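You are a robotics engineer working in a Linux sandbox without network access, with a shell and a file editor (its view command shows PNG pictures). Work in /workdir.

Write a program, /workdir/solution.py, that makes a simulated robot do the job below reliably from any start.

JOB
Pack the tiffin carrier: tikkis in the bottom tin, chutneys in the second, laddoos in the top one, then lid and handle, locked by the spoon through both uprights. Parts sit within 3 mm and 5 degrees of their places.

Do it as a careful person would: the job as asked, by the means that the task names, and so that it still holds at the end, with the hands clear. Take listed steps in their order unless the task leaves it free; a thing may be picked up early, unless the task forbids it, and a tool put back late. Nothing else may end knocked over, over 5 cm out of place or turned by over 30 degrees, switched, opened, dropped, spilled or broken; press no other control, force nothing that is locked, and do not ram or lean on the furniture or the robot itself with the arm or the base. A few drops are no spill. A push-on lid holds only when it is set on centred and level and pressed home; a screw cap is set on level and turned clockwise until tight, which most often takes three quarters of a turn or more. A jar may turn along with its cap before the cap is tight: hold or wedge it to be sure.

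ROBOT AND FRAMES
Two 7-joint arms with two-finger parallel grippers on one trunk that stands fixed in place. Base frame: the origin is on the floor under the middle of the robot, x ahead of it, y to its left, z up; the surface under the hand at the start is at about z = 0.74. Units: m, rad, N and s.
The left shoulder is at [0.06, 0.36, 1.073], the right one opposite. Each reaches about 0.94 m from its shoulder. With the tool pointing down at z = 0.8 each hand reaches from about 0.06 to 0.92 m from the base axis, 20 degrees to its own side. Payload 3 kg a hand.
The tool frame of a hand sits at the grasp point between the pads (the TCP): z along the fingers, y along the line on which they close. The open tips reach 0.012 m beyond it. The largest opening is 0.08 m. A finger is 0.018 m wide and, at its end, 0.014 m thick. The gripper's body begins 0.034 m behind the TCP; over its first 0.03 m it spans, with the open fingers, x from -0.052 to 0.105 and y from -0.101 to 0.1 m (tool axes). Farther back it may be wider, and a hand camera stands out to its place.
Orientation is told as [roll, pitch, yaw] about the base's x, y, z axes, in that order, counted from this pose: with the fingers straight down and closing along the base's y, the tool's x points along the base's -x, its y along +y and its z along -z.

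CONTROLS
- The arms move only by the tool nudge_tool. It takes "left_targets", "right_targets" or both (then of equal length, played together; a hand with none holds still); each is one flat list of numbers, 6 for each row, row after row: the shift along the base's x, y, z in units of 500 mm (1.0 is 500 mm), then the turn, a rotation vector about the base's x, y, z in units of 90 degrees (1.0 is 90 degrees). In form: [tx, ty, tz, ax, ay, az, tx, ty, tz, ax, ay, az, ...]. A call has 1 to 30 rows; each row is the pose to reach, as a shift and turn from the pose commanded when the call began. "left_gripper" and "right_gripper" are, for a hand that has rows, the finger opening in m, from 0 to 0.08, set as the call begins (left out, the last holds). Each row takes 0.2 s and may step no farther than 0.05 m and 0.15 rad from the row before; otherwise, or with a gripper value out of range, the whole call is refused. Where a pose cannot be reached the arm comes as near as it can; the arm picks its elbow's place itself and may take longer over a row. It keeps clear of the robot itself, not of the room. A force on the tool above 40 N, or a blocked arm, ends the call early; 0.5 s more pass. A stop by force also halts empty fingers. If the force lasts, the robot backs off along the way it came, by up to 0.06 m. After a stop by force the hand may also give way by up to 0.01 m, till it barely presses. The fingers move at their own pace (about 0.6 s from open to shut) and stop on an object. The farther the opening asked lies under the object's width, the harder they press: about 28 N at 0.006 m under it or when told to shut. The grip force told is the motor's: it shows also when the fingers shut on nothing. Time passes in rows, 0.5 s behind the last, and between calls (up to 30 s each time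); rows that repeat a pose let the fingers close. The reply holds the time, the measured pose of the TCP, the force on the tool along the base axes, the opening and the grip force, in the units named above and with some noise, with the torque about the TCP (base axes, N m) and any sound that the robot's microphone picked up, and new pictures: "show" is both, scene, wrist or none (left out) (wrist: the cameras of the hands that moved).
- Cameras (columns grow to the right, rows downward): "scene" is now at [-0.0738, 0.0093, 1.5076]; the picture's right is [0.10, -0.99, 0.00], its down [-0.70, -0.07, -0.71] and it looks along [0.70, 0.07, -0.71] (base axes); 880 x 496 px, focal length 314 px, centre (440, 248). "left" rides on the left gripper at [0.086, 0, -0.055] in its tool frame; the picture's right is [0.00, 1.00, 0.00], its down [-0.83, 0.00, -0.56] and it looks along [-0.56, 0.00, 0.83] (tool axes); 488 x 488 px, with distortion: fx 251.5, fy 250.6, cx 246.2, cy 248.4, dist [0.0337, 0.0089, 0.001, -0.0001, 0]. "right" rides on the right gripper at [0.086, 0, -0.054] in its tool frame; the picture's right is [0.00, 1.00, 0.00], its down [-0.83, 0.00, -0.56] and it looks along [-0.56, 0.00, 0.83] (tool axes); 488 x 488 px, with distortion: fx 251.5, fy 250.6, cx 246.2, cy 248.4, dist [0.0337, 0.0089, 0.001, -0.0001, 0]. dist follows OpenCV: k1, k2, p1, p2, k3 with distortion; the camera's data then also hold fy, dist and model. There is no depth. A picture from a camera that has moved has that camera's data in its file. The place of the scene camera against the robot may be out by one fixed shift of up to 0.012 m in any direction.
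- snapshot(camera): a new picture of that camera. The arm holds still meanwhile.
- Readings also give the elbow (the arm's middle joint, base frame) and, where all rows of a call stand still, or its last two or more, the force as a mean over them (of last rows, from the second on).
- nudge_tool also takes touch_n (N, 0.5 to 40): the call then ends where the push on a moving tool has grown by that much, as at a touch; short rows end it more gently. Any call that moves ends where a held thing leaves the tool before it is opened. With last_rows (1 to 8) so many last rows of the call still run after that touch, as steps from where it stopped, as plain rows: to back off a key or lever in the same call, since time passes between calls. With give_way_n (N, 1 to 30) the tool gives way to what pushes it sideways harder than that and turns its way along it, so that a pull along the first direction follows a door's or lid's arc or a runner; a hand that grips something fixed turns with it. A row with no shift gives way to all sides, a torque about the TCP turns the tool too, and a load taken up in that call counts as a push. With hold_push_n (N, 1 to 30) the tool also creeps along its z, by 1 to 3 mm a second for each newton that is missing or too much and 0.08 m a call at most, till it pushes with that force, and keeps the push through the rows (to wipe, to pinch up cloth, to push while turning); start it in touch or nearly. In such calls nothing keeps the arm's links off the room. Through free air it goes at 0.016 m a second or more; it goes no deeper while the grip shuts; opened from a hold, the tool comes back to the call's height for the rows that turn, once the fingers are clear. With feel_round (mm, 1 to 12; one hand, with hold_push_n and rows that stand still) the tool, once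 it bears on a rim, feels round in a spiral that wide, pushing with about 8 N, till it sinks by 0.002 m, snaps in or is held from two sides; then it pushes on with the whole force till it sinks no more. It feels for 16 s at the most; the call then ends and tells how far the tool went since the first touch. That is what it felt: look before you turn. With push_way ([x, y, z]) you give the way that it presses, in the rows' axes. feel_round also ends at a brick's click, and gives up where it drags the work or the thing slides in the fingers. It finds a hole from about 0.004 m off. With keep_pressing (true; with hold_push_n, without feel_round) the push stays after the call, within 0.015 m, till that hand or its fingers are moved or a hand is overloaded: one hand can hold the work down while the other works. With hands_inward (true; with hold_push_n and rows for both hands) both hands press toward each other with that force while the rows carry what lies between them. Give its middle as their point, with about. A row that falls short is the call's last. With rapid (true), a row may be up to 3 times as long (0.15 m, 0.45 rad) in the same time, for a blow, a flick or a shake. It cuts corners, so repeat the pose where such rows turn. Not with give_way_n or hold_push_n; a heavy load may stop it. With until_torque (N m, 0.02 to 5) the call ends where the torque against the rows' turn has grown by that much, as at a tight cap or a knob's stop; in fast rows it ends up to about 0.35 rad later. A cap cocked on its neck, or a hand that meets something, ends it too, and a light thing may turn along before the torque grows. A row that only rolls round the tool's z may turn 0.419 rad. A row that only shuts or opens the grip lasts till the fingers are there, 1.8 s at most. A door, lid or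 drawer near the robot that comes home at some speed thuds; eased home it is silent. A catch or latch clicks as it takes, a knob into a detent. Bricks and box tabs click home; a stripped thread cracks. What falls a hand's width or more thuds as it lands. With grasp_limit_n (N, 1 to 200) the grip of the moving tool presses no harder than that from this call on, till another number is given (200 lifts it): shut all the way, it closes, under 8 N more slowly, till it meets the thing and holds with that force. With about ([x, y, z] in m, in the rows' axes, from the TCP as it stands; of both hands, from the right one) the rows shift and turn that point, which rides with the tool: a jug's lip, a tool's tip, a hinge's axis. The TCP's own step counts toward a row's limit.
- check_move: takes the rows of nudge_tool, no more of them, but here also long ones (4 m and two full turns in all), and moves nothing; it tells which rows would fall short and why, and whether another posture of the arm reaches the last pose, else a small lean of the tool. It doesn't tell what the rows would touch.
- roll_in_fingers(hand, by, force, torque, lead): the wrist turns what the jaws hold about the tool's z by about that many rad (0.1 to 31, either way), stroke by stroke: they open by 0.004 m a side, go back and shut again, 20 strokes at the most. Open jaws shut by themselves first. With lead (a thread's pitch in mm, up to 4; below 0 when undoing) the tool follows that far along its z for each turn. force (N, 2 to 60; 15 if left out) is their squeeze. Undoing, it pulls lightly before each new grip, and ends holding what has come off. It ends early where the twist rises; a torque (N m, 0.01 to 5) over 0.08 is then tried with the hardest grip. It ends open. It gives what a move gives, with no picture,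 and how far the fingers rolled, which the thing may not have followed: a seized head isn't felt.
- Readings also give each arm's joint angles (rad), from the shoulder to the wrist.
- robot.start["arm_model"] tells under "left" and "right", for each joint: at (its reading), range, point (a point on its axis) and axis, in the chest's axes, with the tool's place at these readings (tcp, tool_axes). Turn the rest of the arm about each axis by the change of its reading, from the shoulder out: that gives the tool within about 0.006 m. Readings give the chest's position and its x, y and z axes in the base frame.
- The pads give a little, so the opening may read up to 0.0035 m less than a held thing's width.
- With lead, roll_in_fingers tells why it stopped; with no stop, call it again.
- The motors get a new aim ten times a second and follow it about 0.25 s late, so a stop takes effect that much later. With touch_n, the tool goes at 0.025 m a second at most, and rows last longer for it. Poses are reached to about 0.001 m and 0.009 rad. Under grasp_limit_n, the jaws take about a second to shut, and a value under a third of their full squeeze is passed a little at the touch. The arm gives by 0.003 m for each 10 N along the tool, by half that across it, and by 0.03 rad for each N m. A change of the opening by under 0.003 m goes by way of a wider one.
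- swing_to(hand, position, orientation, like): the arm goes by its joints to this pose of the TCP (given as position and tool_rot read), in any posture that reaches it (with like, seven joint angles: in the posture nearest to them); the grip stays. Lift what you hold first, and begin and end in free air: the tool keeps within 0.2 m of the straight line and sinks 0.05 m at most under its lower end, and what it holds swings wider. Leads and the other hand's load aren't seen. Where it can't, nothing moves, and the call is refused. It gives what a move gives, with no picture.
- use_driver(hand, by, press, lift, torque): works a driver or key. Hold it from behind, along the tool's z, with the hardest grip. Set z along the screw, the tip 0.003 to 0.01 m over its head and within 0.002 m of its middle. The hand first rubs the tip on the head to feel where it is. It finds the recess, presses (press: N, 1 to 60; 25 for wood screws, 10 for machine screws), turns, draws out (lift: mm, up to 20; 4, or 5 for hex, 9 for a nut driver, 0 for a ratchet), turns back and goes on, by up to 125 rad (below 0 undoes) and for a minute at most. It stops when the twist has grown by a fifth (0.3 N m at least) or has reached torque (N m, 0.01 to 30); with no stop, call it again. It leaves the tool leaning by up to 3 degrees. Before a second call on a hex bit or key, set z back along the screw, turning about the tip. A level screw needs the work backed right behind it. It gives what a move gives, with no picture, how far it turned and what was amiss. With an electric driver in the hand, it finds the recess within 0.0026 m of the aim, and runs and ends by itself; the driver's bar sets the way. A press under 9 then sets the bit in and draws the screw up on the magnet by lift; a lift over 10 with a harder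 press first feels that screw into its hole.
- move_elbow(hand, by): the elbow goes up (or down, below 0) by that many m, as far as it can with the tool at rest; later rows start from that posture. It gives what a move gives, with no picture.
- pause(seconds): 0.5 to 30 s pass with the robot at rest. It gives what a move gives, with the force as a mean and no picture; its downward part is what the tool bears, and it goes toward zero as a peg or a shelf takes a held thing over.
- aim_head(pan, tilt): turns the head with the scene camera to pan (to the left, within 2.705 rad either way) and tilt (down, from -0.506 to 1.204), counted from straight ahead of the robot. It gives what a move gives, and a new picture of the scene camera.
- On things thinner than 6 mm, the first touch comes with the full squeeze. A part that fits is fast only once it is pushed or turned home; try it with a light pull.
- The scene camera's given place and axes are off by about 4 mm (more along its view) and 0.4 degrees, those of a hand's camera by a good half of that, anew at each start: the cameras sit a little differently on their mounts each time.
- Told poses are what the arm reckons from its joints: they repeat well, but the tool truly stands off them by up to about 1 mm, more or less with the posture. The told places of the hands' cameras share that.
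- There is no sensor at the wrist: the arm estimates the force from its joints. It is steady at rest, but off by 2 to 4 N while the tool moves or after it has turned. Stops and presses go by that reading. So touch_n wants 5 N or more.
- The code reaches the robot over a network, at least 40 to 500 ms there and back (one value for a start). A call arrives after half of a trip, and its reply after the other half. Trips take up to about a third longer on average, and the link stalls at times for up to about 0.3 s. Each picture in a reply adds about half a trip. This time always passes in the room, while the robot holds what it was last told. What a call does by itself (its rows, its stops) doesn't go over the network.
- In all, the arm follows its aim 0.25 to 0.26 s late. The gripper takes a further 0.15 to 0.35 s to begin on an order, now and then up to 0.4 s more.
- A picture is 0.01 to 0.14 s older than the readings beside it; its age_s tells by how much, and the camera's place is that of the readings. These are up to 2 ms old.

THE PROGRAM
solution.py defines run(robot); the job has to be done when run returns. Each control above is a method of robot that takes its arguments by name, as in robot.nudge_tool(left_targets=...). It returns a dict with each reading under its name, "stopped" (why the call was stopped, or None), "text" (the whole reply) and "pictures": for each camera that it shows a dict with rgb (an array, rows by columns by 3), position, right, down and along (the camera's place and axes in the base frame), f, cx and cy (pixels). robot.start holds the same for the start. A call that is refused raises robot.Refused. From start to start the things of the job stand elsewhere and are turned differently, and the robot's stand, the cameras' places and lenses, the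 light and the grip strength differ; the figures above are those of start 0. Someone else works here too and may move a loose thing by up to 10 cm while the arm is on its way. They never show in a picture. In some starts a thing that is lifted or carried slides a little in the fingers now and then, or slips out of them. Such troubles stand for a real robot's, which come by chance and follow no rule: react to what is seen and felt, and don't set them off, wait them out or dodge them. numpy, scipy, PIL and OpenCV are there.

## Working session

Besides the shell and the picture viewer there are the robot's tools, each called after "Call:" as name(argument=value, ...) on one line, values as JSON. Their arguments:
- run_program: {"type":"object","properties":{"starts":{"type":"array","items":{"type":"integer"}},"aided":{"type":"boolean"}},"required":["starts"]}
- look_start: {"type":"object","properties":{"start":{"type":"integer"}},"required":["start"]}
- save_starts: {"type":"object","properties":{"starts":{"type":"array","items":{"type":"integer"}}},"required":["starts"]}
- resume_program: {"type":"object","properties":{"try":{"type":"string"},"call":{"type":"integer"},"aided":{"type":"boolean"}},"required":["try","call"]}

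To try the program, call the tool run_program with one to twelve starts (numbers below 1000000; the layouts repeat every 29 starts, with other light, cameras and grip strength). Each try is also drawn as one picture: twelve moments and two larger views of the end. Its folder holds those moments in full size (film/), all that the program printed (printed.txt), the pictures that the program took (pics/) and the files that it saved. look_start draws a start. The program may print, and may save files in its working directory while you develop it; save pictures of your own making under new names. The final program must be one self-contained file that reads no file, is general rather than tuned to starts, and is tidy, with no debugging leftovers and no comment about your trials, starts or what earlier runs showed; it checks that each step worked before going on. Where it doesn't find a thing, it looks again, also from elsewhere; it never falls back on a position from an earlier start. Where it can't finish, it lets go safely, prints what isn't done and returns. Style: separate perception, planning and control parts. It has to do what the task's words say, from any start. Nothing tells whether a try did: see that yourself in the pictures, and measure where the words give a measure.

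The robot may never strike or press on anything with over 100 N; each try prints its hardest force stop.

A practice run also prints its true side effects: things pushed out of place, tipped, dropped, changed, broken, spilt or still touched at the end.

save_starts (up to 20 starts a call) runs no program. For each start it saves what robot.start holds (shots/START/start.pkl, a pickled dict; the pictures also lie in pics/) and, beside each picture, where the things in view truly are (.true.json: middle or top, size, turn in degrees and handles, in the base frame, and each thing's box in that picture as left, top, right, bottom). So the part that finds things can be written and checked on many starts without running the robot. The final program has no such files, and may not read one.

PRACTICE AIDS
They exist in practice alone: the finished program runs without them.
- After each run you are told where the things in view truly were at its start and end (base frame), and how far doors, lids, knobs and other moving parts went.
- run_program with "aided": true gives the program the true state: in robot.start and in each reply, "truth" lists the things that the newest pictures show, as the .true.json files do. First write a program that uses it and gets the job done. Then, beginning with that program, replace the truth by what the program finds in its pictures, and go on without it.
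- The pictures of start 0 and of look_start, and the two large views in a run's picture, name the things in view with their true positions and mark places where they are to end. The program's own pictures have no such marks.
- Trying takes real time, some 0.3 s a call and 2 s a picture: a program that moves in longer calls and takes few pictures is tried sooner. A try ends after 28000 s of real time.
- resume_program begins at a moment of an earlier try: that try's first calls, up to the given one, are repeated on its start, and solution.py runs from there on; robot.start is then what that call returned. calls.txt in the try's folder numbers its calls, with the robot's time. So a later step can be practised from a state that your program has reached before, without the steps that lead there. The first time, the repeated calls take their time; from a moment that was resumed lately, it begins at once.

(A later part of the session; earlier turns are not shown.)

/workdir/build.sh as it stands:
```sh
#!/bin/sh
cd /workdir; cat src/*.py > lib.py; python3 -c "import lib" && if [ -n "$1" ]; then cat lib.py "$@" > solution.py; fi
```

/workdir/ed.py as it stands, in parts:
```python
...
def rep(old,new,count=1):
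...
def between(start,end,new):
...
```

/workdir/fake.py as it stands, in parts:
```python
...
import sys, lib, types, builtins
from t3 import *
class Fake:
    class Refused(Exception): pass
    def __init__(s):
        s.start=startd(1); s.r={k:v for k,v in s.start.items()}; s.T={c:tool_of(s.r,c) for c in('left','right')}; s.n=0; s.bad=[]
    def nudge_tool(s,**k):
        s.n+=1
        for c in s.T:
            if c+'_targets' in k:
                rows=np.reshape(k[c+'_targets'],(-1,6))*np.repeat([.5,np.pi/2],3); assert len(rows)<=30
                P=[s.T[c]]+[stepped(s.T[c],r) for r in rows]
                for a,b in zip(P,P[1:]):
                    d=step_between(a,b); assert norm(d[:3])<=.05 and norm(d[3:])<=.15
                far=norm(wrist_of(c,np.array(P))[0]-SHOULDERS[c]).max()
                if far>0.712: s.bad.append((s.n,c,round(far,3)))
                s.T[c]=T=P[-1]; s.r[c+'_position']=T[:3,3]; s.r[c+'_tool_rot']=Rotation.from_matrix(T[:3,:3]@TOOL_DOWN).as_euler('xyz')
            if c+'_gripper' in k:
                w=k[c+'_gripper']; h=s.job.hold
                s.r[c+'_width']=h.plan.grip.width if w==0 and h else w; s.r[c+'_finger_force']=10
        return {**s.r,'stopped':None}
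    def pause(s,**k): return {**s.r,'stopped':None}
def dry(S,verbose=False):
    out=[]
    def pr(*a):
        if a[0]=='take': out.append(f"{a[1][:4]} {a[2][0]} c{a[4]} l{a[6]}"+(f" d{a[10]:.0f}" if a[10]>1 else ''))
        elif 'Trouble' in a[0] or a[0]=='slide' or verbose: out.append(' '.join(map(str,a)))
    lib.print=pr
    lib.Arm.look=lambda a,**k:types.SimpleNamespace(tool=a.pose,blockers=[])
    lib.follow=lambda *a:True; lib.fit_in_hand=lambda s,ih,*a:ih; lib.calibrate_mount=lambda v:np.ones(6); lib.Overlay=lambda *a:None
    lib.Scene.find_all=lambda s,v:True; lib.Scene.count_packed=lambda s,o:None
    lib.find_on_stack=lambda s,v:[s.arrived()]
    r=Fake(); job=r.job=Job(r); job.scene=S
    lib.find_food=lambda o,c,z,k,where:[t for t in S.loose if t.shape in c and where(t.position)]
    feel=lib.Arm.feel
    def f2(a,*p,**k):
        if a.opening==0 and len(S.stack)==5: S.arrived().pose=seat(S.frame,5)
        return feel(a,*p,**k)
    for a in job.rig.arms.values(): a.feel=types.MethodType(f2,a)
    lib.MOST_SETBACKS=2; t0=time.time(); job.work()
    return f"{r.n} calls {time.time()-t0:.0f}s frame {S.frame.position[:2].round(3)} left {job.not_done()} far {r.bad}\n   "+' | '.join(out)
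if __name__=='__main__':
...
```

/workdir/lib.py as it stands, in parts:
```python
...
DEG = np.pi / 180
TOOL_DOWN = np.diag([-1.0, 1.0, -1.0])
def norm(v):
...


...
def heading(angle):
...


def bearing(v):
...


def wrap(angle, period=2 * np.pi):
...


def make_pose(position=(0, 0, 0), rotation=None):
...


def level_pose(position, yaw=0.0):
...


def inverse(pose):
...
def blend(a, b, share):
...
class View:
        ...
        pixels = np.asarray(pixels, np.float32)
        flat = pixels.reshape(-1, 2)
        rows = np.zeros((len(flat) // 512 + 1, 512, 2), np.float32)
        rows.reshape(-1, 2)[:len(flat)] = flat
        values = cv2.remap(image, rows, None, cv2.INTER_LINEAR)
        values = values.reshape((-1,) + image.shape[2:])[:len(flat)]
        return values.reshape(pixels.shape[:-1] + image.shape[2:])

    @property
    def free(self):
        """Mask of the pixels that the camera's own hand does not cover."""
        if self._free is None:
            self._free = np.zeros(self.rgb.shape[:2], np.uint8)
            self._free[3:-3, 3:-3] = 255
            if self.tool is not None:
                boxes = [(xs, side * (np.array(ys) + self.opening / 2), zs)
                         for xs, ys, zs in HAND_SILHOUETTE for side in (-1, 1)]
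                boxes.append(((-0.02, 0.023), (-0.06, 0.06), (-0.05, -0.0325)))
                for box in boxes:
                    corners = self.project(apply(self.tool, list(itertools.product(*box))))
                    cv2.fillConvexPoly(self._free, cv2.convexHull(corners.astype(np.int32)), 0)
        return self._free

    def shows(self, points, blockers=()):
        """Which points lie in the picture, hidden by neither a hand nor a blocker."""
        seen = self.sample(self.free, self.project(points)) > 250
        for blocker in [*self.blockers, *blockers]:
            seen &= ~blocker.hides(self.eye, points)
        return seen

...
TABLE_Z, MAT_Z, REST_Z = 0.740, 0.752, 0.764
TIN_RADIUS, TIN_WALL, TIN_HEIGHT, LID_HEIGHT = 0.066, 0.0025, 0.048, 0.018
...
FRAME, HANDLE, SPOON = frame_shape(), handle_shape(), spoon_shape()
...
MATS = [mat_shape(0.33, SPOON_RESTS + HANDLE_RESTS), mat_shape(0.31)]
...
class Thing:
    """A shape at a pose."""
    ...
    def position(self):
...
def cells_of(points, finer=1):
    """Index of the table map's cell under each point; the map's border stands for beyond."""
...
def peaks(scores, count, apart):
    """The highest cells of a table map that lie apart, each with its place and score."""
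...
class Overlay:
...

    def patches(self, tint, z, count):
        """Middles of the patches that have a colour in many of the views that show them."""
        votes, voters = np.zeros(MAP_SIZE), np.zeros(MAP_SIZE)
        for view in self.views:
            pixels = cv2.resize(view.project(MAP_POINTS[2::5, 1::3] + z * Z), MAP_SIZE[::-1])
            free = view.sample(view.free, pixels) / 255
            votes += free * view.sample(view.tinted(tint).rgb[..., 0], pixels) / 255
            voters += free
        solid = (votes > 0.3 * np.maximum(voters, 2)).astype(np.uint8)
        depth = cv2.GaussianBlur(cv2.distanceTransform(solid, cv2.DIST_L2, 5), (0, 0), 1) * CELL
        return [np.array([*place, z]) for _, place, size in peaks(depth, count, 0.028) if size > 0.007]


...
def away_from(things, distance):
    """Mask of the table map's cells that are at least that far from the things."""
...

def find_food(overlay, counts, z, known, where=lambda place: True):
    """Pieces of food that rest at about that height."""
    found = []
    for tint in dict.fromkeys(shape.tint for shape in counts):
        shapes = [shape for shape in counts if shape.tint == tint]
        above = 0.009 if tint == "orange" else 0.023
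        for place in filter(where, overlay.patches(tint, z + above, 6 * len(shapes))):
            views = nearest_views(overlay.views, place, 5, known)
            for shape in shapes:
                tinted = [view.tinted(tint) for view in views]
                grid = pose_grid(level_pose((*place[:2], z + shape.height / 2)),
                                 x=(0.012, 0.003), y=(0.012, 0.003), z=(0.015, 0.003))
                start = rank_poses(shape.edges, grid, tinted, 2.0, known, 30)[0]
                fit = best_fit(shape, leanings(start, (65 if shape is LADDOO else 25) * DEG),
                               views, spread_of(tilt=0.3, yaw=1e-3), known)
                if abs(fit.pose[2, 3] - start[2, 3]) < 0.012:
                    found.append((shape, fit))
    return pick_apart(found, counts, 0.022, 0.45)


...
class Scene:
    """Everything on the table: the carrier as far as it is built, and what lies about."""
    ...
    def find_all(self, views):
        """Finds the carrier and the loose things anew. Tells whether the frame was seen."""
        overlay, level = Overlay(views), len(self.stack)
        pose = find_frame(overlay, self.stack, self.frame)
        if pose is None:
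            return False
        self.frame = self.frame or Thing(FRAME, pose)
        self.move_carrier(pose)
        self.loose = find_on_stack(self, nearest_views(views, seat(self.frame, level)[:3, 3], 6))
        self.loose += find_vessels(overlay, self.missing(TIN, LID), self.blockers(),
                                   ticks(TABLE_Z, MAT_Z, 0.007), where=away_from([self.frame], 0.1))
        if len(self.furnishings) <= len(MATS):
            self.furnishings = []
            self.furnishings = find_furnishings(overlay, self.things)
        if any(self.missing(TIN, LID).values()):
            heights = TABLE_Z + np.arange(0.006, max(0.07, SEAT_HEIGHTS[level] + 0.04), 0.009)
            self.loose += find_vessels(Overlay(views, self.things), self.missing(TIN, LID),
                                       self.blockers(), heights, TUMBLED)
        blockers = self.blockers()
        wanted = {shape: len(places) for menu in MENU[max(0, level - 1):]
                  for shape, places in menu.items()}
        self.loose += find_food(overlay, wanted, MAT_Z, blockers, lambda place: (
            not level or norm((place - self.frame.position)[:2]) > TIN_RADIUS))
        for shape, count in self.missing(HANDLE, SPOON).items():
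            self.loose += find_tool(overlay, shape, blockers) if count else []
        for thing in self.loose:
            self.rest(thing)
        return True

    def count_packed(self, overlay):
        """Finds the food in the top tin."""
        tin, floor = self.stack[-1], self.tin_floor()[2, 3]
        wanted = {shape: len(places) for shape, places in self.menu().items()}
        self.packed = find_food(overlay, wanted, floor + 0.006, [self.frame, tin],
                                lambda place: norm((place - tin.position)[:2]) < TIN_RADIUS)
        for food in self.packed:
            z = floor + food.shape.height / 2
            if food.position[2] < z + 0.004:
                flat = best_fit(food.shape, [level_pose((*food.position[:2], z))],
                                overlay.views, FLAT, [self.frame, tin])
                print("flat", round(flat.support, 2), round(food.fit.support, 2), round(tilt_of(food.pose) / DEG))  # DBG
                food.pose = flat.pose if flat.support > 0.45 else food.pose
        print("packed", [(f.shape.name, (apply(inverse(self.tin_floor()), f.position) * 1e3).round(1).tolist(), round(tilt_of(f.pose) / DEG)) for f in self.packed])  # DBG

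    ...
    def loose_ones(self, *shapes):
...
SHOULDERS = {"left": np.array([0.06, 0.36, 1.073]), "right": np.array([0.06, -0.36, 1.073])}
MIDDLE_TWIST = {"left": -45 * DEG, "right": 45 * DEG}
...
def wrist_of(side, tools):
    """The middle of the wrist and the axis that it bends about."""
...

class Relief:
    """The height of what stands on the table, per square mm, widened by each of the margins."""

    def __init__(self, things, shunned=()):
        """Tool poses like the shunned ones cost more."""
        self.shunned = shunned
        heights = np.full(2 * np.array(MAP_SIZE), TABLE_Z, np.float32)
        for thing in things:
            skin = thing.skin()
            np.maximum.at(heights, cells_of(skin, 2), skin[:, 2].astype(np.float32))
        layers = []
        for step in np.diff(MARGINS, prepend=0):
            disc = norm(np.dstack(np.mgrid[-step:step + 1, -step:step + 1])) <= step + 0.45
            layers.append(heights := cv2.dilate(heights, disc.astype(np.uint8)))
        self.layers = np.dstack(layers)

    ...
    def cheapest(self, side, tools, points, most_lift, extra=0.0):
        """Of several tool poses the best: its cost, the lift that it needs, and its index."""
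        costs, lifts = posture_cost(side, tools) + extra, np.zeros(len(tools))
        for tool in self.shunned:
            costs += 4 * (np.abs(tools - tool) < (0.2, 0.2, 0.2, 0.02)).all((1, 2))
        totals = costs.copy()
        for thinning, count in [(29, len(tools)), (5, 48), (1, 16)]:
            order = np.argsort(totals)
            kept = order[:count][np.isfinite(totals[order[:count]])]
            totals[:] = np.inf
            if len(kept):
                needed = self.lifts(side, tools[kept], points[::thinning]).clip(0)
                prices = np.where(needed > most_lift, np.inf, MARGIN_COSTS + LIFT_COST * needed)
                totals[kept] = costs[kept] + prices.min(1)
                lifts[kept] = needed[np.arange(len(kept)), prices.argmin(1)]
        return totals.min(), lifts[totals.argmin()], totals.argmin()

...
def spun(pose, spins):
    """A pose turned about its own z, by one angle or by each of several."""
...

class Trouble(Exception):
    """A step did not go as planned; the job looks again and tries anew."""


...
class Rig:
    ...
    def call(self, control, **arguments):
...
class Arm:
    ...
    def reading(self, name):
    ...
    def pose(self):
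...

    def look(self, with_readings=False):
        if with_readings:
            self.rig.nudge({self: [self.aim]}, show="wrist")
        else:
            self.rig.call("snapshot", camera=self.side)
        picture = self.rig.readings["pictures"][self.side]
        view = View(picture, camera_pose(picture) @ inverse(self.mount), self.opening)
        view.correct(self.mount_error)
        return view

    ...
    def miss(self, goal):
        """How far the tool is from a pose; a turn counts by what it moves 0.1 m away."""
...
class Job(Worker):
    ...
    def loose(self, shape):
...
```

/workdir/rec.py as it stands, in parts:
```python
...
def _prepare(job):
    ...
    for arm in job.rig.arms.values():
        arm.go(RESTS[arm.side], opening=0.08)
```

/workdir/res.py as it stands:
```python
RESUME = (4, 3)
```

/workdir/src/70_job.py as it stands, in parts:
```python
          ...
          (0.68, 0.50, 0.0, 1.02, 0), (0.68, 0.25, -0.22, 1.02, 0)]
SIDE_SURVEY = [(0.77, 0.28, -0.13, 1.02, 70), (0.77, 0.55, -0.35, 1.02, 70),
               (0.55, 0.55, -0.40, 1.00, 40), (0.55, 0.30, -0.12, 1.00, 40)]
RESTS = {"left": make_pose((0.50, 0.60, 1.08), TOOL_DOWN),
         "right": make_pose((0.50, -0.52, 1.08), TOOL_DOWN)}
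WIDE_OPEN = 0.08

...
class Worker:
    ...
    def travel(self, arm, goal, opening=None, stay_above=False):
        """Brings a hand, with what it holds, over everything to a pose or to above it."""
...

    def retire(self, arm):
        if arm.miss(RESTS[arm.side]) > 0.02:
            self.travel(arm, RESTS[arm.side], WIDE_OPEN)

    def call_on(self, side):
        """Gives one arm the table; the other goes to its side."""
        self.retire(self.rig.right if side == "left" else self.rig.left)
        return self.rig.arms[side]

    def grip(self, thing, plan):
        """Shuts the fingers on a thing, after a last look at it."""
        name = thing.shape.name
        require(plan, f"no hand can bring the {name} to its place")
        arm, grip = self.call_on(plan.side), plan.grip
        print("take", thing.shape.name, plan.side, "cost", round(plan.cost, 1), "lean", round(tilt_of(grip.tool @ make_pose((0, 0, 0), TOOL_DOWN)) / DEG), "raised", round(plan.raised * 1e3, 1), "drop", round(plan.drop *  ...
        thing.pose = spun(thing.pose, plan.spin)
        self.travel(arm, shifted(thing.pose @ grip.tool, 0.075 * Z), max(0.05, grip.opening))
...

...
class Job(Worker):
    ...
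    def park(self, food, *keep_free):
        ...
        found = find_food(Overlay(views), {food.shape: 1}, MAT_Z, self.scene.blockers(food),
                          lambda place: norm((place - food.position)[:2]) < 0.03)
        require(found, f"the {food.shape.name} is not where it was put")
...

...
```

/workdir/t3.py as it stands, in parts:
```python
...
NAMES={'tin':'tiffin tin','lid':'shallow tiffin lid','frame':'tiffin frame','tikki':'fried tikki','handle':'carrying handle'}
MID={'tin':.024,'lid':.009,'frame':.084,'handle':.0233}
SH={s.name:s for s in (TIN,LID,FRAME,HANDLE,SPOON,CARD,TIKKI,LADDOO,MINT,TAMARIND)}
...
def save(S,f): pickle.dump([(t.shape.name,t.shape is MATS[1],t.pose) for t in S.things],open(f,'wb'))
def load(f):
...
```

```bash
cd /workdir && cat ed.py && cat > e1.py <<'E'
from ed import *
rep('''    def patches(self, tint, z, count):''','''    def patches(self, tint, z, count, where):''')
rep('''        return [np.array([*place, z]) for _, place, size in peaks(depth, count, 0.028) if size > 0.007]''',
'''        return [np.array([*place, z]) for _, place, size in peaks(depth * where, count, 0.028)
                if size > 0.007]''')
rep('''def find_food(overlay, counts, z, known, where=lambda place: True):
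    """Pieces of food that rest at about that height."""''','''def find_food(overlay, counts, z, known, where):
    """Pieces of food that rest at about that height, within a mask of the table map."""''')
rep('''filter(where, overlay.patches(tint, z + above, 6 * len(shapes)))''','''overlay.patches(tint, z + above, 6 * len(shapes), where)''')
rep('''        self.loose += find_food(overlay, wanted, MAT_Z, blockers, lambda place: (
            not level or norm((place - self.frame.position)[:2]) > TIN_RADIUS))''',
'''        self.loose += find_food(overlay, wanted, MAT_Z, blockers, away_from(self.stack, TIN_RADIUS))''')
rep('''lambda place: norm((place - tin.position)[:2]) < TIN_RADIUS)''','''~away_from([tin], TIN_RADIUS))''')
rep('''lambda place: norm((place - food.position)[:2]) < 0.03)''','''~away_from([food], 0.02))''')

rep('''class Relief:
''','''def rest_poses(things):
    """Where the hands wait: not far beyond the mats, since a wall may stand beside the table."""
    mats = [thing.position[1] for thing in things if thing.shape in MATS]
    asides = {"left": max(mats, default=0) - 0.04, "right": min(mats, default=0) + 0.04}
    ranges = {"left": (0.2, 0.45), "right": (-0.25, 0.0)}
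    return {side: make_pose(SHOULDERS[side] - 0.06 * Z
                            + 0.6 * heading(np.arcsin(np.clip(aside, *ranges[side]) / 0.6)), TOOL_DOWN)
            for side, aside in asides.items()}


class Relief:
''')
rep('''        self.shunned = shunned
''','''        self.shunned = shunned
        left, right = (rest[1, 3] for rest in rest_poses(things).values())
        self.lanes = {"left": (right + 0.27, left + 0.03), "right": (right - 0.03, left - 0.27)}
''')
rep('''        for tool in self.shunned:
''','''        low, high = self.lanes[side]
        across = np.array([tools[:, 1, 3], wrist_of(side, tools)[0][:, 1]])
        costs[(across.min(0) < low) | (across.max(0) > high)] = np.inf
        for tool in self.shunned:
''')
rep('''RESTS = {"left": make_pose((0.50, 0.60, 1.08), TOOL_DOWN),
         "right": make_pose((0.50, -0.52, 1.08), TOOL_DOWN)}
''','')
rep('''(0.77, 0.55, -0.35, 1.02, 70),
               (0.55, 0.55, -0.40, 1.00, 40), (0.55, 0.30, -0.12, 1.00, 40)]''','''(0.77, 0.55, -0.34, 1.02, 70),
               (0.57, 0.55, -0.36, 1.00, 40), (0.55, 0.30, -0.12, 1.00, 40)]''')
between('''    def retire(self, arm):''','''    def grip(self, thing, plan):''','''    def retire(self, arm):
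        """Brings an arm to its side of the table, and its elbow up."""
        rest = rest_poses(self.scene.furnishings)[arm.side]
        if arm.miss(rest) > 0.02:
            self.travel(arm, rest, WIDE_OPEN)
        if abs(arm.swivel - REST_SWIVEL) > 0.2:
            arm.straighten()

    def call_on(self, side):
        """Gives one arm the table, in a good posture; the other goes to its side."""
        for arm in sorted(self.rig.arms.values(), key=lambda arm: arm.side == side):
            if arm.side != side or abs(arm.swivel) > 0.55:
                self.retire(arm)
        return self.rig.arms[side]

''')
rep('''    def look(self, with_readings=False):''','''    @property
    def swivel(self):
        """The upper arm's roll, which drifts from move to move and swings the elbow out."""
        return self.reading("joint angles")[2]

    def straighten(self):
        """Resets the swivel. The hand must be in free air, pointing down and unturned."""
        inward = bearing(self.aim[:3, 3] - SHOULDERS[self.side]) * np.sign(MIDDLE_TWIST[self.side])
        self.rig.call("swing_to", hand=self.side, position=self.reading("position").tolist(),
                      orientation=self.reading("tool_rot").tolist(),
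                      like=[inward - REST_SWIVEL, 0.2, REST_SWIVEL, 2.0, 0.0, 1.0, inward])
        self.aim = self.pose

    def look(self, with_readings=False):''')
rep('''class Trouble(Exception):''','''REST_SWIVEL = -0.25


class Trouble(Exception):''')
E
python3 e1.py; sed -i 's/arm.go(RESTS\[arm.side\], opening=0.08)/arm.go(rest_poses([])[arm.side], opening=0.08); arm.straighten()/' rec.py; ./build.sh rec.py res.py; grep -n "def call_on" -B12 -A10 src/70_job.py | head -40; cat t3.py
```

```text
import glob
def rep(old,new,count=1):
    hits=[f for f in sorted(glob.glob('/workdir/src/*.py')) if old in open(f).read()]
    n=sum(open(f).read().count(old) for f in hits)
    assert n==count or (count==0 and n>0),(n,old[:80])
    for f in hits:
        s=open(f).read(); open(f,'w').write(s.replace(old,new))
def between(start,end,new):
    hits=[f for f in sorted(glob.glob('/workdir/src/*.py')) if start in open(f).read()]
    assert len(hits)==1,(hits,start)
    s=open(hits[0]).read(); assert s.count(start)==1,start
    i=s.index(start); j=s.index(end,i+len(start)) if end else len(s)
    open(hits[0],'w').write(s[:i]+new+s[j:])
89-        points = hold.points() if hold else hand_points(max(arm.opening, opening or 0))
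90-        path = self.relief(hold and hold.thing).route(arm.side, arm.aim, goal, points)
91-        arm.go(*path[:-1] if stay_above else path, opening=opening)
92-
93-    def retire(self, arm):
94-        """Brings an arm to its side of the table, and its elbow up."""
95-        rest = rest_poses(self.scene.furnishings)[arm.side]
96-        if arm.miss(rest) > 0.02:
97-            self.travel(arm, rest, WIDE_OPEN)
98-        if abs(arm.swivel - REST_SWIVEL) > 0.2:
99-            arm.straighten()
100-
101:    def call_on(self, side):
102-        """Gives one arm the table, in a good posture; the other goes to its side."""
103-        for arm in sorted(self.rig.arms.values(), key=lambda arm: arm.side == side):
104-            if arm.side != side or abs(arm.swivel) > 0.55:
105-                self.retire(arm)
106-        return self.rig.arms[side]
107-
108-    def grip(self, thing, plan):
109-        """Shuts the fingers on a thing, after a last look at it."""
110-        name = thing.shape.name
111-        require(plan, f"no hand can bring the {name} to its place")
from dev import *
import sys, lib
NAMES={'tin':'tiffin tin','lid':'shallow tiffin lid','frame':'tiffin frame','tikki':'fried tikki','handle':'carrying handle'}
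MID={'tin':.024,'lid':.009,'frame':.084,'handle':.0233}
SH={s.name:s for s in (TIN,LID,FRAME,HANDLE,SPOON,CARD,TIKKI,LADDOO,MINT,TAMARIND)}
def cmp(th,T,tol=0):
    c=apply(th.pose,[0,0,MID.get(th.shape.name,0)]); ts=[t for t in T if t['name']==NAMES.get(th.shape.name,th.shape.name)]
    sup=f"s{th.fit.support:.2f}" if hasattr(th,'fit') else ''
    if not ts: return f"{th.shape.name} {c[0]:.3f},{c[1]:.3f},{c[2]:.4f} y{bearing(th.pose[:3,0])/DEG:.1f} {sup}" if not tol or th.shape is SPOON else ''
    t=min(ts,key=lambda t:norm(c-t['centre'])); e=(c-t['centre'])*1e3
    if abs(e).max()<tol and abs(tilt_of(th.pose)/DEG-t['tilt'])<3*tol: return ''
    x=f" dy{wrap(bearing(th.pose[:3,0])/DEG-t['yaw'],180):.1f}" if th.shape in(FRAME,HANDLE) else ''
    return f"{th.shape.name[:4]} {e[0]:.1f},{e[1]:.1f},{e[2]:.1f} t{tilt_of(th.pose)/DEG:.0f}/{t['tilt']}{x} {sup}"
def save(S,f): pickle.dump([(t.shape.name,t.shape is MATS[1],t.pose) for t in S.things],open(f,'wb'))
def load(f):
    S=Scene()
    for n,second,pose in pickle.load(open(f,'rb')):
        t=Thing(MATS[second] if n=='mat' else SH[n],pose)
        if n=='frame': S.frame=t
        else: (S.furnishings if n in('mat','card') else S.loose).append(t)
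    return S
if __name__=='__main__':
  lib.print=lambda *a:0
  for s in sys.argv[1:]:
    R=Run(s if '/' in s else f'6/{s}'); V=R.views(15 if '/' in s else 999)[2:]; T=R.truth(15 if '/' in s else 999); t0=time.time()
    S=Scene(); S.find_all(V); os.makedirs('scenes',exist_ok=True); save(S,f"scenes/{int(s.split('/')[-1])%29}.pkl")
    print('---',s,len(S.things),round(time.time()-t0),'s',' | '.join(filter(None,(cmp(k,T,2) for k in S.things))),flush=True)
```

```bash
cd /workdir && python3 - <<'E'
from ed import *
rep('''        self.rig.call("swing_to", hand''','''        self.aim = self.pose
        self.rig.call("swing_to", hand''')
rep('''2.0, 0.0, 1.0, inward])
        self.aim = self.pose
''','''2.0, 0.0, 1.0, inward])
''')
s=open('fake.py').read()
s=s.replace("from t3 import *","from t3 import *\nfrom j3 import ik,fk,CH")
s=s.replace("""                far=norm(wrist_of(c,np.array(P))[0]-SHOULDERS[c]).max()
                if far>0.712: s.bad.append((s.n,c,round(far,3)))
""","""                m=s.start['arm_model'][c]; q=np.array(s.r[c+'_joint angles']); worst=0
                for a,b in zip(P,P[1:]):
                    if abs(a-b).max()<1e-6: continue
                    q=ik(m,ik(m,q,blend(a,b,.5),its=1),b); F,ax,pt=fk(m,q); worst=max(worst,norm((CH@F)[:3,3]-b[:3,3]))
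                    rng=np.array(m['range']); s.lim=np.minimum(s.lim,np.minimum(q-rng[:,0],rng[:,1]-q)); s.sw=max(s.sw,abs(np.arcsin(ax[3][2]))/DEG)
                    if c=='right': s.ey=min(s.ey,pt[3][1]); s.wy=min(s.wy,pt[4][1],b[1,3])
                if worst>0.002: s.bad.append((s.n,c,round(worst,3)))
                s.r[c+'_joint angles']=q
""")
s=s.replace("s.n=0; s.bad=[]","s.n=0; s.bad=[]; s.lim=np.full(7,9.); s.sw=0; s.ey=s.wy=0; s.swings=0")
s=s.replace("    def pause(","""    def swing_to(s,hand,like,**k):
        s.swings+=1; s.r[hand+'_joint angles']=ik(s.start['arm_model'][hand],np.array(like),s.T[hand],its=8); return {**s.r,'stopped':None}
    def pause(""")
s=s.replace("far {r.bad}","short {r.bad} lim {r.lim.round(2)} sw {r.sw:.0f} elbow {r.ey:.2f} wrist {r.wy:.2f} wall {min(t.position[1] for t in S.furnishings)-0.545:.2f} swings {r.swings}")
s=s.replace("where(t.position)","where[cells_of(t.position)]")
open('fake.py','w').write(s)
E
cat > mk.py <<'E'
from t3 import *
ref=load('scenes/13.pkl'); H=ref.loose_ones(HANDLE)[0].pose
if abs(wrap(bearing(H[:3,0])+np.pi/2))>1: H=spun(H,np.pi)
INV={v:k for k,v in NAMES.items()}
for s in range(29):
    if os.path.exists(f'scenes/{s}.pkl'): continue
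    T=[]
    for f in glob.glob(f'shots/{s}/pics/*.true.json'):
        j=json.load(open(f))
        for t in (j if isinstance(j,list) else j['things']):
            if not any(norm(np.array(o['centre'])-t['centre'])<0.003 for o in T): T.append(t)
    S=Scene()
    for t in T:
        n=INV.get(t['name'],t['name'])
        if n not in SH or n=='spoon': continue
        th=Thing(SH[n],level_pose(np.array(t['centre'])-MID.get(n,0)*Z,t['yaw']*DEG))
        if n=='frame': S.frame=th
        else: S.loose.append(th)
    if not S.loose_ones(HANDLE) or not S.frame: print(s,'no handle/frame'); continue
    C=S.loose_ones(HANDLE)[0].pose@inverse(H); C[2,3]=0
    S.furnishings=[Thing(t.shape,C@t.pose) for t in ref.furnishings]; S.loose.append(Thing(SPOON,C@ref.loose_ones(SPOON)[0].pose))
    print(s,len(S.things),end=' | '); save(S,f'scenes/{s}.pkl')
E
./build.sh rec.py res.py; python3 mk.py; (python3 fake.py 2 10 > o1.txt 2>&1 &  python3 fake.py 11 13 > o2.txt 2>&1; wait); cat o1.txt o2.txt
```

```text
1 20 | 3 20 | 4 20 | 6 20 | 7 20 | 8 20 | 9 20 | 12 20 | 14 20 | 15 20 | 16 20 | 19 20 | 20 20 | 22 20 | 23 20 | 24 20 | 26 20 | 27 20 | 28 20 | 2 285 calls 94s frame [0.652 0.146] left [] short [] lim [1.56 0.34 1.82 0.4  1.47 0.29 0.56] sw 31 elbow -0.39 wrist -0.48 wall -0.71 swings 10
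   fram l c0.8 l0 | tin l c0.0 l0 | tikk r c6.5 l20 d4 | tikk r c9.6 l11 d6 | tikk l c10.0 l14 d5 | tikk r c5.4 l40 | tikk l c10.1 l14 d5 | tin l c0.1 l0 | mint l c7.3 l16 d7 | tama r c4.3 l32 | tama r c7.0 l16 d7 | tin l c0.1 l0 | ladd r c3.5 l27 | ladd r c4.5 l18 | ladd r c5.3 l18 d2 | ladd l c4.3 l18 d2 | lid l c0.7 l10 | hand r c0.5 l15 | spoo r c3.1 l16 | spoo r c0.5 l0
10 295 calls 79s frame [0.636 0.192] left [] short [] lim [1.59 0.23 2.21 0.31 1.4  0.4  0.48] sw 36 elbow -0.39 wrist -0.39 wall -0.61 swings 8
   ladd r c0.2 l9 | fram l c0.7 l0 | tin l c0.1 l0 | tikk r c10.8 l17 d12 | tikk l c8.8 l11 d6 | tikk l c10.2 l14 d6 | tikk r c0.1 l0 | tikk l c12.2 l14 d11 | tin l c0.1 l0 | mint l c5.2 l16 d7 | tama l c8.8 l56 | tama l c9.1 l16 d7 | tin l c0.1 l0 | ladd r c3.3 l27 | ladd l c3.4 l27 | ladd l c4.4 l18 d2 | ladd l c5.7 l18 d9 | lid l c0.0 l0 | hand r c0.8 l15 | spoo r c2.3 l8 | spoo r c0.3 l0
11 268 calls 80s frame [0.592 0.094] left [] short [] lim [1.73 0.46 1.98 0.25 1.9  0.39 0.33] sw 36 elbow -0.41 wrist -0.53 wall -0.76 swings 9
   ladd l c2.8 l27 | fram l c0.9 l0 | tin l c0.0 l0 | tikk r c7.9 l11 d6 | tikk r c9.0 l11 d8 | tikk r c9.9 l14 d6 | tikk l c9.9 l14 d5 | tin l c0.0 l0 | mint l c5.9 l16 d7 | tama r c5.4 l16 d7 | tin l c0.1 l0 | ladd r c2.7 l27 | ladd r c2.9 l27 | ladd r c3.8 l18 d2 | ladd l c4.3 l18 d2 | lid l c0.1 l0 | hand r c0.1 l0 | spoo r c0.7 l8 | spoo r c0.3 l0
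13 261 calls 77s frame [0.666 0.   ] left [] short [] lim [1.84 0.39 2.09 0.53 1.83 0.5  0.47] sw 27 elbow -0.42 wrist -0.59 wall -0.82 swings 5
   fram r c0.4 l0 | tin l c0.0 l0 | tikk r c5.1 l20 d4 | tikk r c8.1 l11 d6 | tikk r c9.1 l14 d5 | tikk l c10.0 l14 d5 | tin l c0.0 l0 | mint l c7.5 l16 d7 | tama r c5.8 l16 d7 | tin l c0.1 l0 | ladd r c2.6 l27 | ladd r c2.6 l27 | ladd r c3.7 l18 d2 | ladd l c4.6 l18 d2 | lid l c1.3 l20 | hand r c0.1 l0 | spoo r c0.8 l8 | spoo r c0.3 l0
```

```bash
cd /workdir && mkdir -p /tmp/dry && cp *.py /tmp/dry/ && cd /tmp/dry && ln -sfn /workdir/scenes scenes && ln -sfn /workdir/shots shots && (nohup nice python3 fake.py 0 1 3 4 5 6 7 8 9 12 14 15 16 17 18 19 20 21 22 23 24 25 26 27 28 > /workdir/o1.txt 2>&1 &)
```

```text
(no output)
```

Call:
run_program(starts=[2,11,10,13], aided=true)

```text
start 2: the program ran to its end; ended at 1675 s after 701 calls; force stops 0; side effects: none; picture: runs/019_start2/film.png
truly, at the start (base frame, m): tiffin frame middle [0.801, 0.116, 0.824], turned -7.0 degrees; tiffin tin middle [0.678, 0.321, 0.776], turned -92.0 degrees; tiffin tin middle [0.662, 0.578, 0.774], turned -20.0 degrees; tiffin tin middle [0.861, 0.309, 0.776], turned -141.0 degrees; shallow tiffin lid middle [0.88, 0.506, 0.761], turned -69.0 degrees; fried tikki middle [0.662, 0.016, 0.757], turned 101.0 degrees; laddoo middle [0.709, -0.066, 0.768], turned -14.0 degrees; fried tikki middle [0.653, -0.13, 0.76], turned 165.0 degrees; laddoo middle [0.718, -0.121, 0.768], turned -92.0 degrees; fried tikki middle [0.643, -0.195, 0.76], turned 8.0 degrees; laddoo middle [0.716, -0.197, 0.768], turned -92.0 degrees; fried tikki middle [0.585, -0.292, 0.754], turned -124.0 degrees; laddoo middle [0.706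, -0.252, 0.768], turned -9.0 degrees; mint chutney middle [0.8, -0.034, 0.768], turned -92.0 degrees; tamarind chutney middle [0.881, -0.036, 0.768], turned -92.0 degrees; carrying handle middle [0.797, -0.207, 0.787], turned -92.0 degrees
truly, at the end (base frame, m): tiffin frame middle [0.653, 0.151, 0.824], turned 94.0 degrees; tiffin tin middle [0.654, 0.151, 0.809], turned -95.0 degrees; tiffin tin middle [0.654, 0.152, 0.767], turned -109.0 degrees; tiffin tin middle [0.654, 0.152, 0.851], turned -128.0 degrees; shallow tiffin lid middle [0.88, 0.506, 0.761], turned -69.0 degrees; laddoo middle [0.709, -0.066, 0.768], turned -14.0 degrees; laddoo middle [0.718, -0.121, 0.768], turned -92.0 degrees; laddoo middle [0.715, -0.198, 0.768], turned -92.0 degrees; laddoo middle [0.678, 0.131, 0.846], turned 89.0 degrees; carrying handle middle [0.797, -0.207, 0.787], turned -92.0 degrees; locking spoon middle [0.872, -0.208, 0.763], turned -92.0 degrees; food board middle [0.764, -0.161, 0.752], turned -92.0 degrees
0.765], 0), ('mat', [0.763, 0.399, 0.74], 0), ('mat', [0.762, -0.163, 0.74], 0), ('card', [1.09, 0.021, 0.74], 0)]
[700] follow frame [-88.6  51.9   0.1   0.   -0.    2. ] 0.15 178
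[700] Trouble: the frame is not where it was
[701] Not done; not in place: laddoo, laddoo, laddoo, lid, handle, spoon

start 11: the program ran to its end; ended at 1333 s after 559 calls; force stops 0; side effects: none; picture: runs/019_start11/film.png
truly, at the start (base frame, m): tiffin frame middle [0.824, 0.081, 0.824], turned 6.0 degrees; tiffin tin middle [0.616, 0.272, 0.776], turned -93.0 degrees; tiffin tin middle [0.59, 0.499, 0.776], turned 57.0 degrees; tiffin tin middle [0.78, 0.264, 0.776], turned -93.0 degrees; shallow tiffin lid middle [0.862, 0.46, 0.761], turned -136.0 degrees; fried tikki middle [0.592, -0.052, 0.76], turned 90.0 degrees; laddoo middle [0.683, 0.048, 0.757], turned -53.0 degrees; fried tikki middle [0.595, -0.172, 0.76], turned -40.0 degrees; laddoo middle [0.668, -0.172, 0.768], turned -90.0 degrees; fried tikki middle [0.595, -0.248, 0.76], turned 10.0 degrees; laddoo middle [0.668, -0.248, 0.768], turned -90.0 degrees; fried tikki middle [0.572, -0.33, 0.76], turned -106.0 degrees; laddoo middle [0.668, -0.324, 0.768], turned -90.0 degrees; mint chutney middle [0.747, -0.082, 0.768], turned -90.0 degrees; tamarind chutney middle [0.823, -0.057, 0.768], turned 179.0 degrees; carrying handle middle [0.75, -0.255, 0.787], turned -90.0 degrees
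truly, at the end (base frame, m): tiffin frame middle [0.591, 0.094, 0.824], turned 90.0 degrees; tiffin tin middle [0.59, 0.094, 0.851], turned -103.0 degrees; tiffin tin middle [0.591, 0.094, 0.809], turned -30.0 degrees; tiffin tin middle [0.591, 0.094, 0.767], turned -160.0 degrees; shallow tiffin lid middle [0.862, 0.46, 0.761], turned -136.0 degrees; laddoo middle [0.617, 0.119, 0.846], turned -33.0 degrees; laddoo middle [0.568, 0.07, 0.846], turned -122.0 degrees; laddoo middle [0.567, 0.117, 0.846], turned 89.0 degrees; laddoo middle [0.615, 0.071, 0.846], turned -18.0 degrees; carrying handle middle [0.75, -0.255, 0.787], turned -90.0 degrees; locking spoon middle [0.825, -0.254, 0.763], turned -90.0 degrees; food board middle [0.715, -0.21, 0.752], turned -90.0 degrees; tin board middle [0.702, 0.35, 0.746], turned -93.0 degrees
.752], 0), ('handle', [0.752, -0.255, 0.764], 0), ('spoon', [0.827, -0.231, 0.763], 0), ('mat', [0.701, 0.348, 0.74], 0), ('mat', [0.714, -0.212, 0.74], 0), ('card', [0.953, -0.016, 0.74], 0)]
[558] Trouble: the left hand finds no place to look from
[559] Not done; not in place: lid, handle, spoon

start 10: the program ran to its end; ended at 1401 s after 683 calls; force stops 0; side effects: none; picture: runs/019_start10/film.png
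truly, at the start (base frame, m): tiffin frame middle [0.734, 0.211, 0.824], turned -85.0 degrees; tiffin tin middle [0.595, 0.387, 0.776], turned 95.0 degrees; tiffin tin middle [0.568, 0.588, 0.776], turned -140.0 degrees; tiffin tin middle [0.795, 0.4, 0.776], turned -87.0 degrees; shallow tiffin lid middle [0.794, 0.59, 0.761], turned -122.0 degrees; fried tikki middle [0.537, 0.132, 0.748], turned -75.0 degrees; laddoo middle [0.618, 0.151, 0.756], turned 172.0 degrees; fried tikki middle [0.595, -0.022, 0.76], turned -40.0 degrees; laddoo middle [0.668, -0.022, 0.768], turned -90.0 degrees; fried tikki middle [0.595, -0.098, 0.76], turned 10.0 degrees; laddoo middle [0.668, -0.098, 0.768], turned -90.0 degrees; fried tikki middle [0.549, -0.199, 0.757], turned -15.0 degrees; laddoo middle [0.668, -0.174, 0.768], turned -90.0 degrees; mint chutney middle [0.766, 0.051, 0.768], turned 3.0 degrees; tamarind chutney middle [0.884, 0.07, 0.764], turned 163.0 degrees; carrying handle middle [0.75, -0.105, 0.787], turned -90.0 degrees
truly, at the end (base frame, m): tiffin frame middle [0.636, 0.192, 0.824], turned -90.0 degrees; tiffin tin middle [0.636, 0.194, 0.851], turned 47.0 degrees; tiffin tin middle [0.636, 0.194, 0.767], turned 124.0 degrees; tiffin tin middle [0.636, 0.194, 0.809], turned -163.0 degrees; shallow tiffin lid middle [0.794, 0.59, 0.761], turned -122.0 degrees; laddoo middle [0.594, 0.06, 0.768], turned 166.0 degrees; laddoo middle [0.668, -0.022, 0.768], turned -90.0 degrees; laddoo middle [0.668, -0.098, 0.768], turned -90.0 degrees; laddoo middle [0.614, 0.171, 0.846], turned -108.0 degrees; carrying handle middle [0.75, -0.105, 0.787], turned -90.0 degrees; locking spoon middle [0.825, -0.104, 0.763], turned -90.0 degrees; food board middle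 [0.715, -0.06, 0.752], turned -90.0 degrees
.749, -0.105, 0.764], 0), ('mat', [0.707, 0.476, 0.74], 0), ('mat', [0.713, -0.061, 0.74], 0), ('card', [0.973, 0.204, 0.74], 0)]
[681] follow frame [ 0.  0.  0. -0. -0.  0.] 0.0 0
[681] Trouble: the frame is not where it was
[683] Not done; not in place: laddoo, laddoo, laddoo, lid, handle, spoon

start 13: the program ran to its end; ended at 987 s after 502 calls; force stops 0; side effects: none; picture: runs/019_start13/film.png
truly, at the start (base frame, m): tiffin frame middle [0.755, 0.015, 0.824], turned -86.0 degrees; tiffin tin middle [0.64, 0.202, 0.776], turned -89.0 degrees; tiffin tin middle [0.631, 0.431, 0.776], turned -121.0 degrees; tiffin tin middle [0.805, 0.205, 0.776], turned -89.0 degrees; shallow tiffin lid middle [0.881, 0.396, 0.76], turned -152.0 degrees; fried tikki middle [0.542, -0.052, 0.748], turned 48.0 degrees; laddoo middle [0.643, -0.144, 0.768], turned -123.0 degrees; fried tikki middle [0.593, -0.217, 0.76], turned -129.0 degrees; laddoo middle [0.661, -0.235, 0.768], turned -87.0 degrees; fried tikki middle [0.561, -0.314, 0.76], turned -66.0 degrees; laddoo middle [0.628, -0.31, 0.768], turned -81.0 degrees; fried tikki middle [0.547, -0.389, 0.756], turned 125.0 degrees; laddoo middle [0.67, -0.386, 0.768], turned -87.0 degrees; mint chutney middle [0.735, -0.14, 0.768], turned -87.0 degrees; tamarind chutney middle [0.817, -0.136, 0.768], turned -87.0 degrees; carrying handle middle [0.748, -0.313, 0.787], turned -87.0 degrees
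truly, at the end (base frame, m): tiffin frame middle [0.666, 0.002, 0.824], turned -88.0 degrees; tiffin tin middle [0.666, 0.003, 0.767], turned -143.0 degrees; tiffin tin middle [0.666, 0.003, 0.809], turned 162.0 degrees; tiffin tin middle [0.666, 0.002, 0.851], turned -99.0 degrees; shallow tiffin lid middle [0.881, 0.396, 0.76], turned -152.0 degrees; laddoo middle [0.688, 0.026, 0.846], turned -103.0 degrees; laddoo middle [0.692, -0.022, 0.846], turned 35.0 degrees; laddoo middle [0.642, 0.025, 0.846], turned -133.0 degrees; laddoo middle [0.644, -0.023, 0.846], turned -96.0 degrees; carrying handle middle [0.748, -0.313, 0.787], turned -87.0 degrees; locking spoon middle [0.822, -0.308, 0.763], turned -87.0 degrees; food board middle [0.71, -0.27, 0.752], turned -87.0 degrees; tin board middle [0.721, 0.286, 0.746], turned -89.0 degrees
 0.752], 11), ('handle', [0.749, -0.315, 0.77], 0), ('spoon', [0.82, -0.286, 0.77], 5), ('mat', [0.718, 0.284, 0.74], 0), ('mat', [0.709, -0.271, 0.74], 0), ('card', [0.959, 0.033, 0.74], 0)]
[500] Trouble: the right hand finds no place to look from
[502] Not done; not in place: lid, handle, spoon
```

```bash
cd /workdir; for s in 2 11 10 13; do echo "== $s"; grep -i "trouble\|take \|packed" runs/019_start$s/printed.txt | sed 's/ chutney//g; s/raised/r/; s/np.float64//g' | cut -c1-170 | head -42; done
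```

```text
== 2
[17] take frame left cost 0.8 lean 0 r 0.0 drop 0.0
[36] take tin left cost 0.0 lean 0 r 0.0 drop 0.0
[60] take tikki right cost 8.5 lean 17 r 1.2 drop 5.5
[68] Trouble: the tikki lies amiss in the fingers
[98] packed []
[100] take tikki right cost 7.5 lean 20 r 0.1 drop 7.3
[114] take tikki right cost 11.2 lean 14 r 1.7 drop 12.9
[129] take tikki left cost 11.7 lean 11 r 1.9 drop 17.0
[147] take tikki right cost 3.4 lean 30 r 0.0 drop 2.1
[162] take tikki right cost 12.2 lean 14 r 1.7 drop 8.5
[183] packed [('tikki', [26.6, 24.8, 12.9], 24), ('tikki', [-28.0, -19.3, 10.3], 26), ('tikki', [23.6, -23.5, 11.0], 33), ('tikki', [-23.8, 25.5, 11.0], 24)]
[185] take tin left cost 0.1 lean 0 r 0.0 drop 0.0
[207] take mint left cost 8.5 lean 16 r 0.0 drop 7.2
[223] take tamarind right cost 4.4 lean 32 r 0.0 drop 0.0
[238] take tamarind right cost 8.4 lean 16 r 0.0 drop 7.2
[252] Trouble: the tamarind is not where it was
[276] packed [('tamarind', [-28.2, 3.3, 20.6], 12), ('mint', [30.2, 1.8, 20.7], 12)]
[276] take mint left cost 9.8 lean 24 r 0.0 drop 0.0
[283] Trouble: the mint lies amiss in the fingers
[325] packed [('tamarind', [-28.2, 3.4, 20.9], 13), ('mint', [29.8, 1.5, 21.2], 12)]
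[325] take mint left cost 8.9 lean 8 r 0.0 drop 0.0
[332] Trouble: the mint lies amiss in the fingers
[374] packed [('tamarind', [-28.4, 3.2, 20.7], 13), ('mint', [26.8, 2.7, 21.1], 12)]
[374] take mint left cost 10.8 lean 24 r 1.7 drop 0.0
[381] Trouble: the mint lies amiss in the fingers
[423] packed [('tamarind', [-28.3, 3.0, 20.4], 12), ('mint', [27.1, 2.0, 20.8], 12)]
[423] take tin left cost 1.0 lean 0 r 0.0 drop 0.0
[439] take tin left cost 0.1 lean 0 r 0.0 drop 0.0
[465] take laddoo right cost 4.3 lean 18 r 0.0 drop 0.0
[479] take laddoo right cost 3.8 lean 18 r 0.0 drop 0.6
[489] Trouble: the tin is not where it was
[519] Trouble: the frame is not where it was
[556] Trouble: the frame is not where it was
[592] Trouble: the frame is not where it was
[628] Trouble: the frame is not where it was
[664] Trouble: the frame is not where it was
[700] Trouble: the frame is not where it was
== 11
[17] take laddoo left cost 2.6 lean 27 r 0.0 drop 0.0
[32] take frame left cost 0.9 lean 0 r 0.0 drop 0.0
[50] take tin left cost 0.0 lean 0 r 0.0 drop 0.0
[74] take tikki right cost 9.8 lean 14 r 1.7 drop 12.8
[84] Trouble: the right arm was stopped in row 8 (right hand): the held thing left the tool; the commanded pose is now the measured one
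[112] packed [('tikki', [20.1, -17.3, 8.5], 0)]
[114] take tikki right cost 7.7 lean 11 r 1.9 drop 4.2
[128] take tikki right cost 0.0 lean 0 r 0.0 drop 0.0
[143] take tikki right cost 12.3 lean 11 r 1.9 drop 17.0
[157] take tikki right cost 0.1 lean 0 r 0.0 drop 0.0
[173] take tikki right cost 13.7 lean 11 r 1.9 drop 14.5
[193] packed [('tikki', [19.8, -17.9, 5.1], 45), ('tikki', [-23.4, -22.3, 8.5], 0), ('tikki', [25.3, 25.4, 8.5], 0), ('tikki', [-23.3, 22.9, 8.5], 0)]
[195] take tin left cost 0.0 lean 0 r 0.0 drop 0.0
[217] take mint left cost 7.1 lean 16 r 0.0 drop 7.2
[234] take tamarind right cost 6.6 lean 16 r 0.0 drop 7.2
[255] packed [('tamarind', [-28.1, -1.2, 16.0], 0), ('mint', [30.4, 0.8, 16.0], 0)]
[257] take tin left cost 0.1 lean 0 r 0.0 drop 0.0
[280] take laddoo right cost 2.8 lean 18 r 0.0 drop 0.0
[294] take laddoo right cost 2.8 lean 18 r 0.0 drop 0.9
[309] take laddoo right cost 3.2 lean 18 r 0.0 drop 0.0
[324] take laddoo left cost 4.5 lean 18 r 0.0 drop 2.2
[345] packed [('laddoo', [23.0, -22.0, 16.5], 0), ('laddoo', [23.6, 26.1, 16.5], 0), ('laddoo', [-23.7, -24.0, 16.5], 0), ('laddoo', [-23.7, 25.1, 16.5], 0)]
[345] take laddoo left cost 8.8 lean 18 r 0.0 drop 0.0
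[360] Trouble: the tin is not where it was
[384] Trouble: the frame is not where it was
[420] Trouble: the frame is not where it was
[456] Trouble: the frame is not where it was
[492] Trouble: the frame is not where it was
[528] Trouble: the tin is not where it was
[558] Trouble: the left hand finds no place to look from
== 10
[17] take laddoo right cost 0.2 lean 9 r 0.0 drop 0.0
[34] take frame left cost 0.7 lean 0 r 0.0 drop 0.0
[53] take tin left cost 0.1 lean 0 r 0.0 drop 0.0
[76] take tikki right cost 2.3 lean 17 r 1.7 drop 0.0
[91] take tikki right cost 11.8 lean 14 r 1.7 drop 3.1
[109] take tikki left cost 9.1 lean 11 r 1.9 drop 1.0
[125] take tikki left cost 9.6 lean 14 r 1.7 drop 10.5
[140] take tikki right cost 0.3 lean 0 r 0.4 drop 0.0
[156] take tikki left cost 11.9 lean 14 r 1.7 drop 10.5
[177] packed [('tikki', [-23.3, -23.0, 8.5], 0), ('tikki', [24.4, 24.7, 8.5], 0), ('tikki', [-22.7, 22.1, 8.5], 0), ('tikki', [23.5, -24.7, 7.5], 28)]
[177] take tin left cost 0.1 lean 0 r 0.0 drop 0.0
[201] take mint left cost 6.4 lean 16 r 0.0 drop 7.2
[207] Trouble: the mint is not in the fingers
[235] packed []
[235] take mint left cost 6.3 lean 16 r 0.0 drop 7.2
[249] take tamarind left cost 8.9 lean 56 r 0.0 drop 0.0
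[264] take tamarind left cost 8.5 lean 16 r 0.0 drop 7.2
[284] packed [('tamarind', [-28.8, 1.3, 20.2], 13), ('mint', [27.5, 2.7, 20.5], 13)]
[284] take mint left cost 8.1 lean 24 r 1.6 drop 0.0
[291] Trouble: the mint lies amiss in the fingers
[319] packed [('tamarind', [-28.5, 1.0, 20.1], 13), ('mint', [27.2, 3.0, 20.5], 13)]
[319] take mint left cost 10.7 lean 24 r 1.9 drop 0.0
[326] Trouble: the mint lies amiss in the fingers
[367] packed [('mint', [27.2, 3.2, 21.0], 13), ('tamarind', [-28.6, 1.2, 20.6], 14)]
[367] take mint left cost 14.4 lean 24 r 1.2 drop 0.0
[374] Trouble: the mint lies amiss in the fingers
[416] packed [('mint', [25.1, 4.0, 20.9], 13), ('tamarind', [-28.7, 1.1, 20.5], 13)]
[417] take tin left cost 0.1 lean 0 r 0.0 drop 0.0
[440] take laddoo right cost 3.9 lean 27 r 0.0 drop 2.2
[458] take laddoo left cost 5.5 lean 18 r 0.2 drop 0.1
[474] Trouble: the tin is not where it was
[499] Trouble: the frame is not where it was
[536] Trouble: the frame is not where it was
[572] Trouble: the frame is not where it was
[609] Trouble: the frame is not where it was
[645] Trouble: the frame is not where it was
[681] Trouble: the frame is not where it was
== 13
[16] take frame right cost 0.4 lean 0 r 0.0 drop 0.0
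[35] take tin left cost 0.0 lean 0 r 0.0 drop 0.0
[59] take tikki right cost 6.2 lean 20 r 1.0 drop 6.5
[73] take tikki right cost 9.3 lean 11 r 1.9 drop 3.3
[91] take tikki left cost 10.0 lean 14 r 1.7 drop 10.9
[107] take tikki right cost 11.4 lean 11 r 1.9 drop 17.7
[128] packed [('tikki', [-28.7, -24.3, 8.5], 0), ('tikki', [25.2, -24.4, 8.5], 0), ('tikki', [-23.2, 24.3, 8.5], 0), ('tikki', [25.1, 23.4, 8.5], 0)]
[130] take tin left cost 0.0 lean 0 r 0.0 drop 0.0
[152] take mint left cost 8.7 lean 16 r 0.1 drop 7.1
[168] take tamarind right cost 7.0 lean 16 r 0.0 drop 7.2
[189] packed [('tamarind', [-28.5, -0.7, 16.0], 0), ('mint', [30.1, 1.2, 16.0], 0)]
[191] take tin left cost 0.1 lean 0 r 0.0 drop 0.0
[215] take laddoo right cost 1.9 lean 18 r 0.0 drop 0.0
[229] take laddoo right cost 2.8 lean 18 r 0.0 drop 0.0
[243] take laddoo right cost 2.8 lean 18 r 0.0 drop 0.0
[257] take laddoo right cost 7.6 lean 18 r 1.4 drop 0.0
[277] packed [('laddoo', [23.9, 23.1, 16.3], 0), ('laddoo', [-23.1, 23.1, 16.3], 0), ('laddoo', [-24.3, -25.6, 16.3], 0)]
[279] take laddoo left cost 4.0 lean 18 r 0.0 drop 0.2
[300] Trouble: the frame is not where it was
[324] Trouble: the frame is not where it was
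[361] Trouble: the frame is not where it was
[397] Trouble: the frame is not where it was
[432] Trouble: the frame is not where it was
[470] Trouble: the tin is not where it was
[500] Trouble: the right hand finds no place to look from
```

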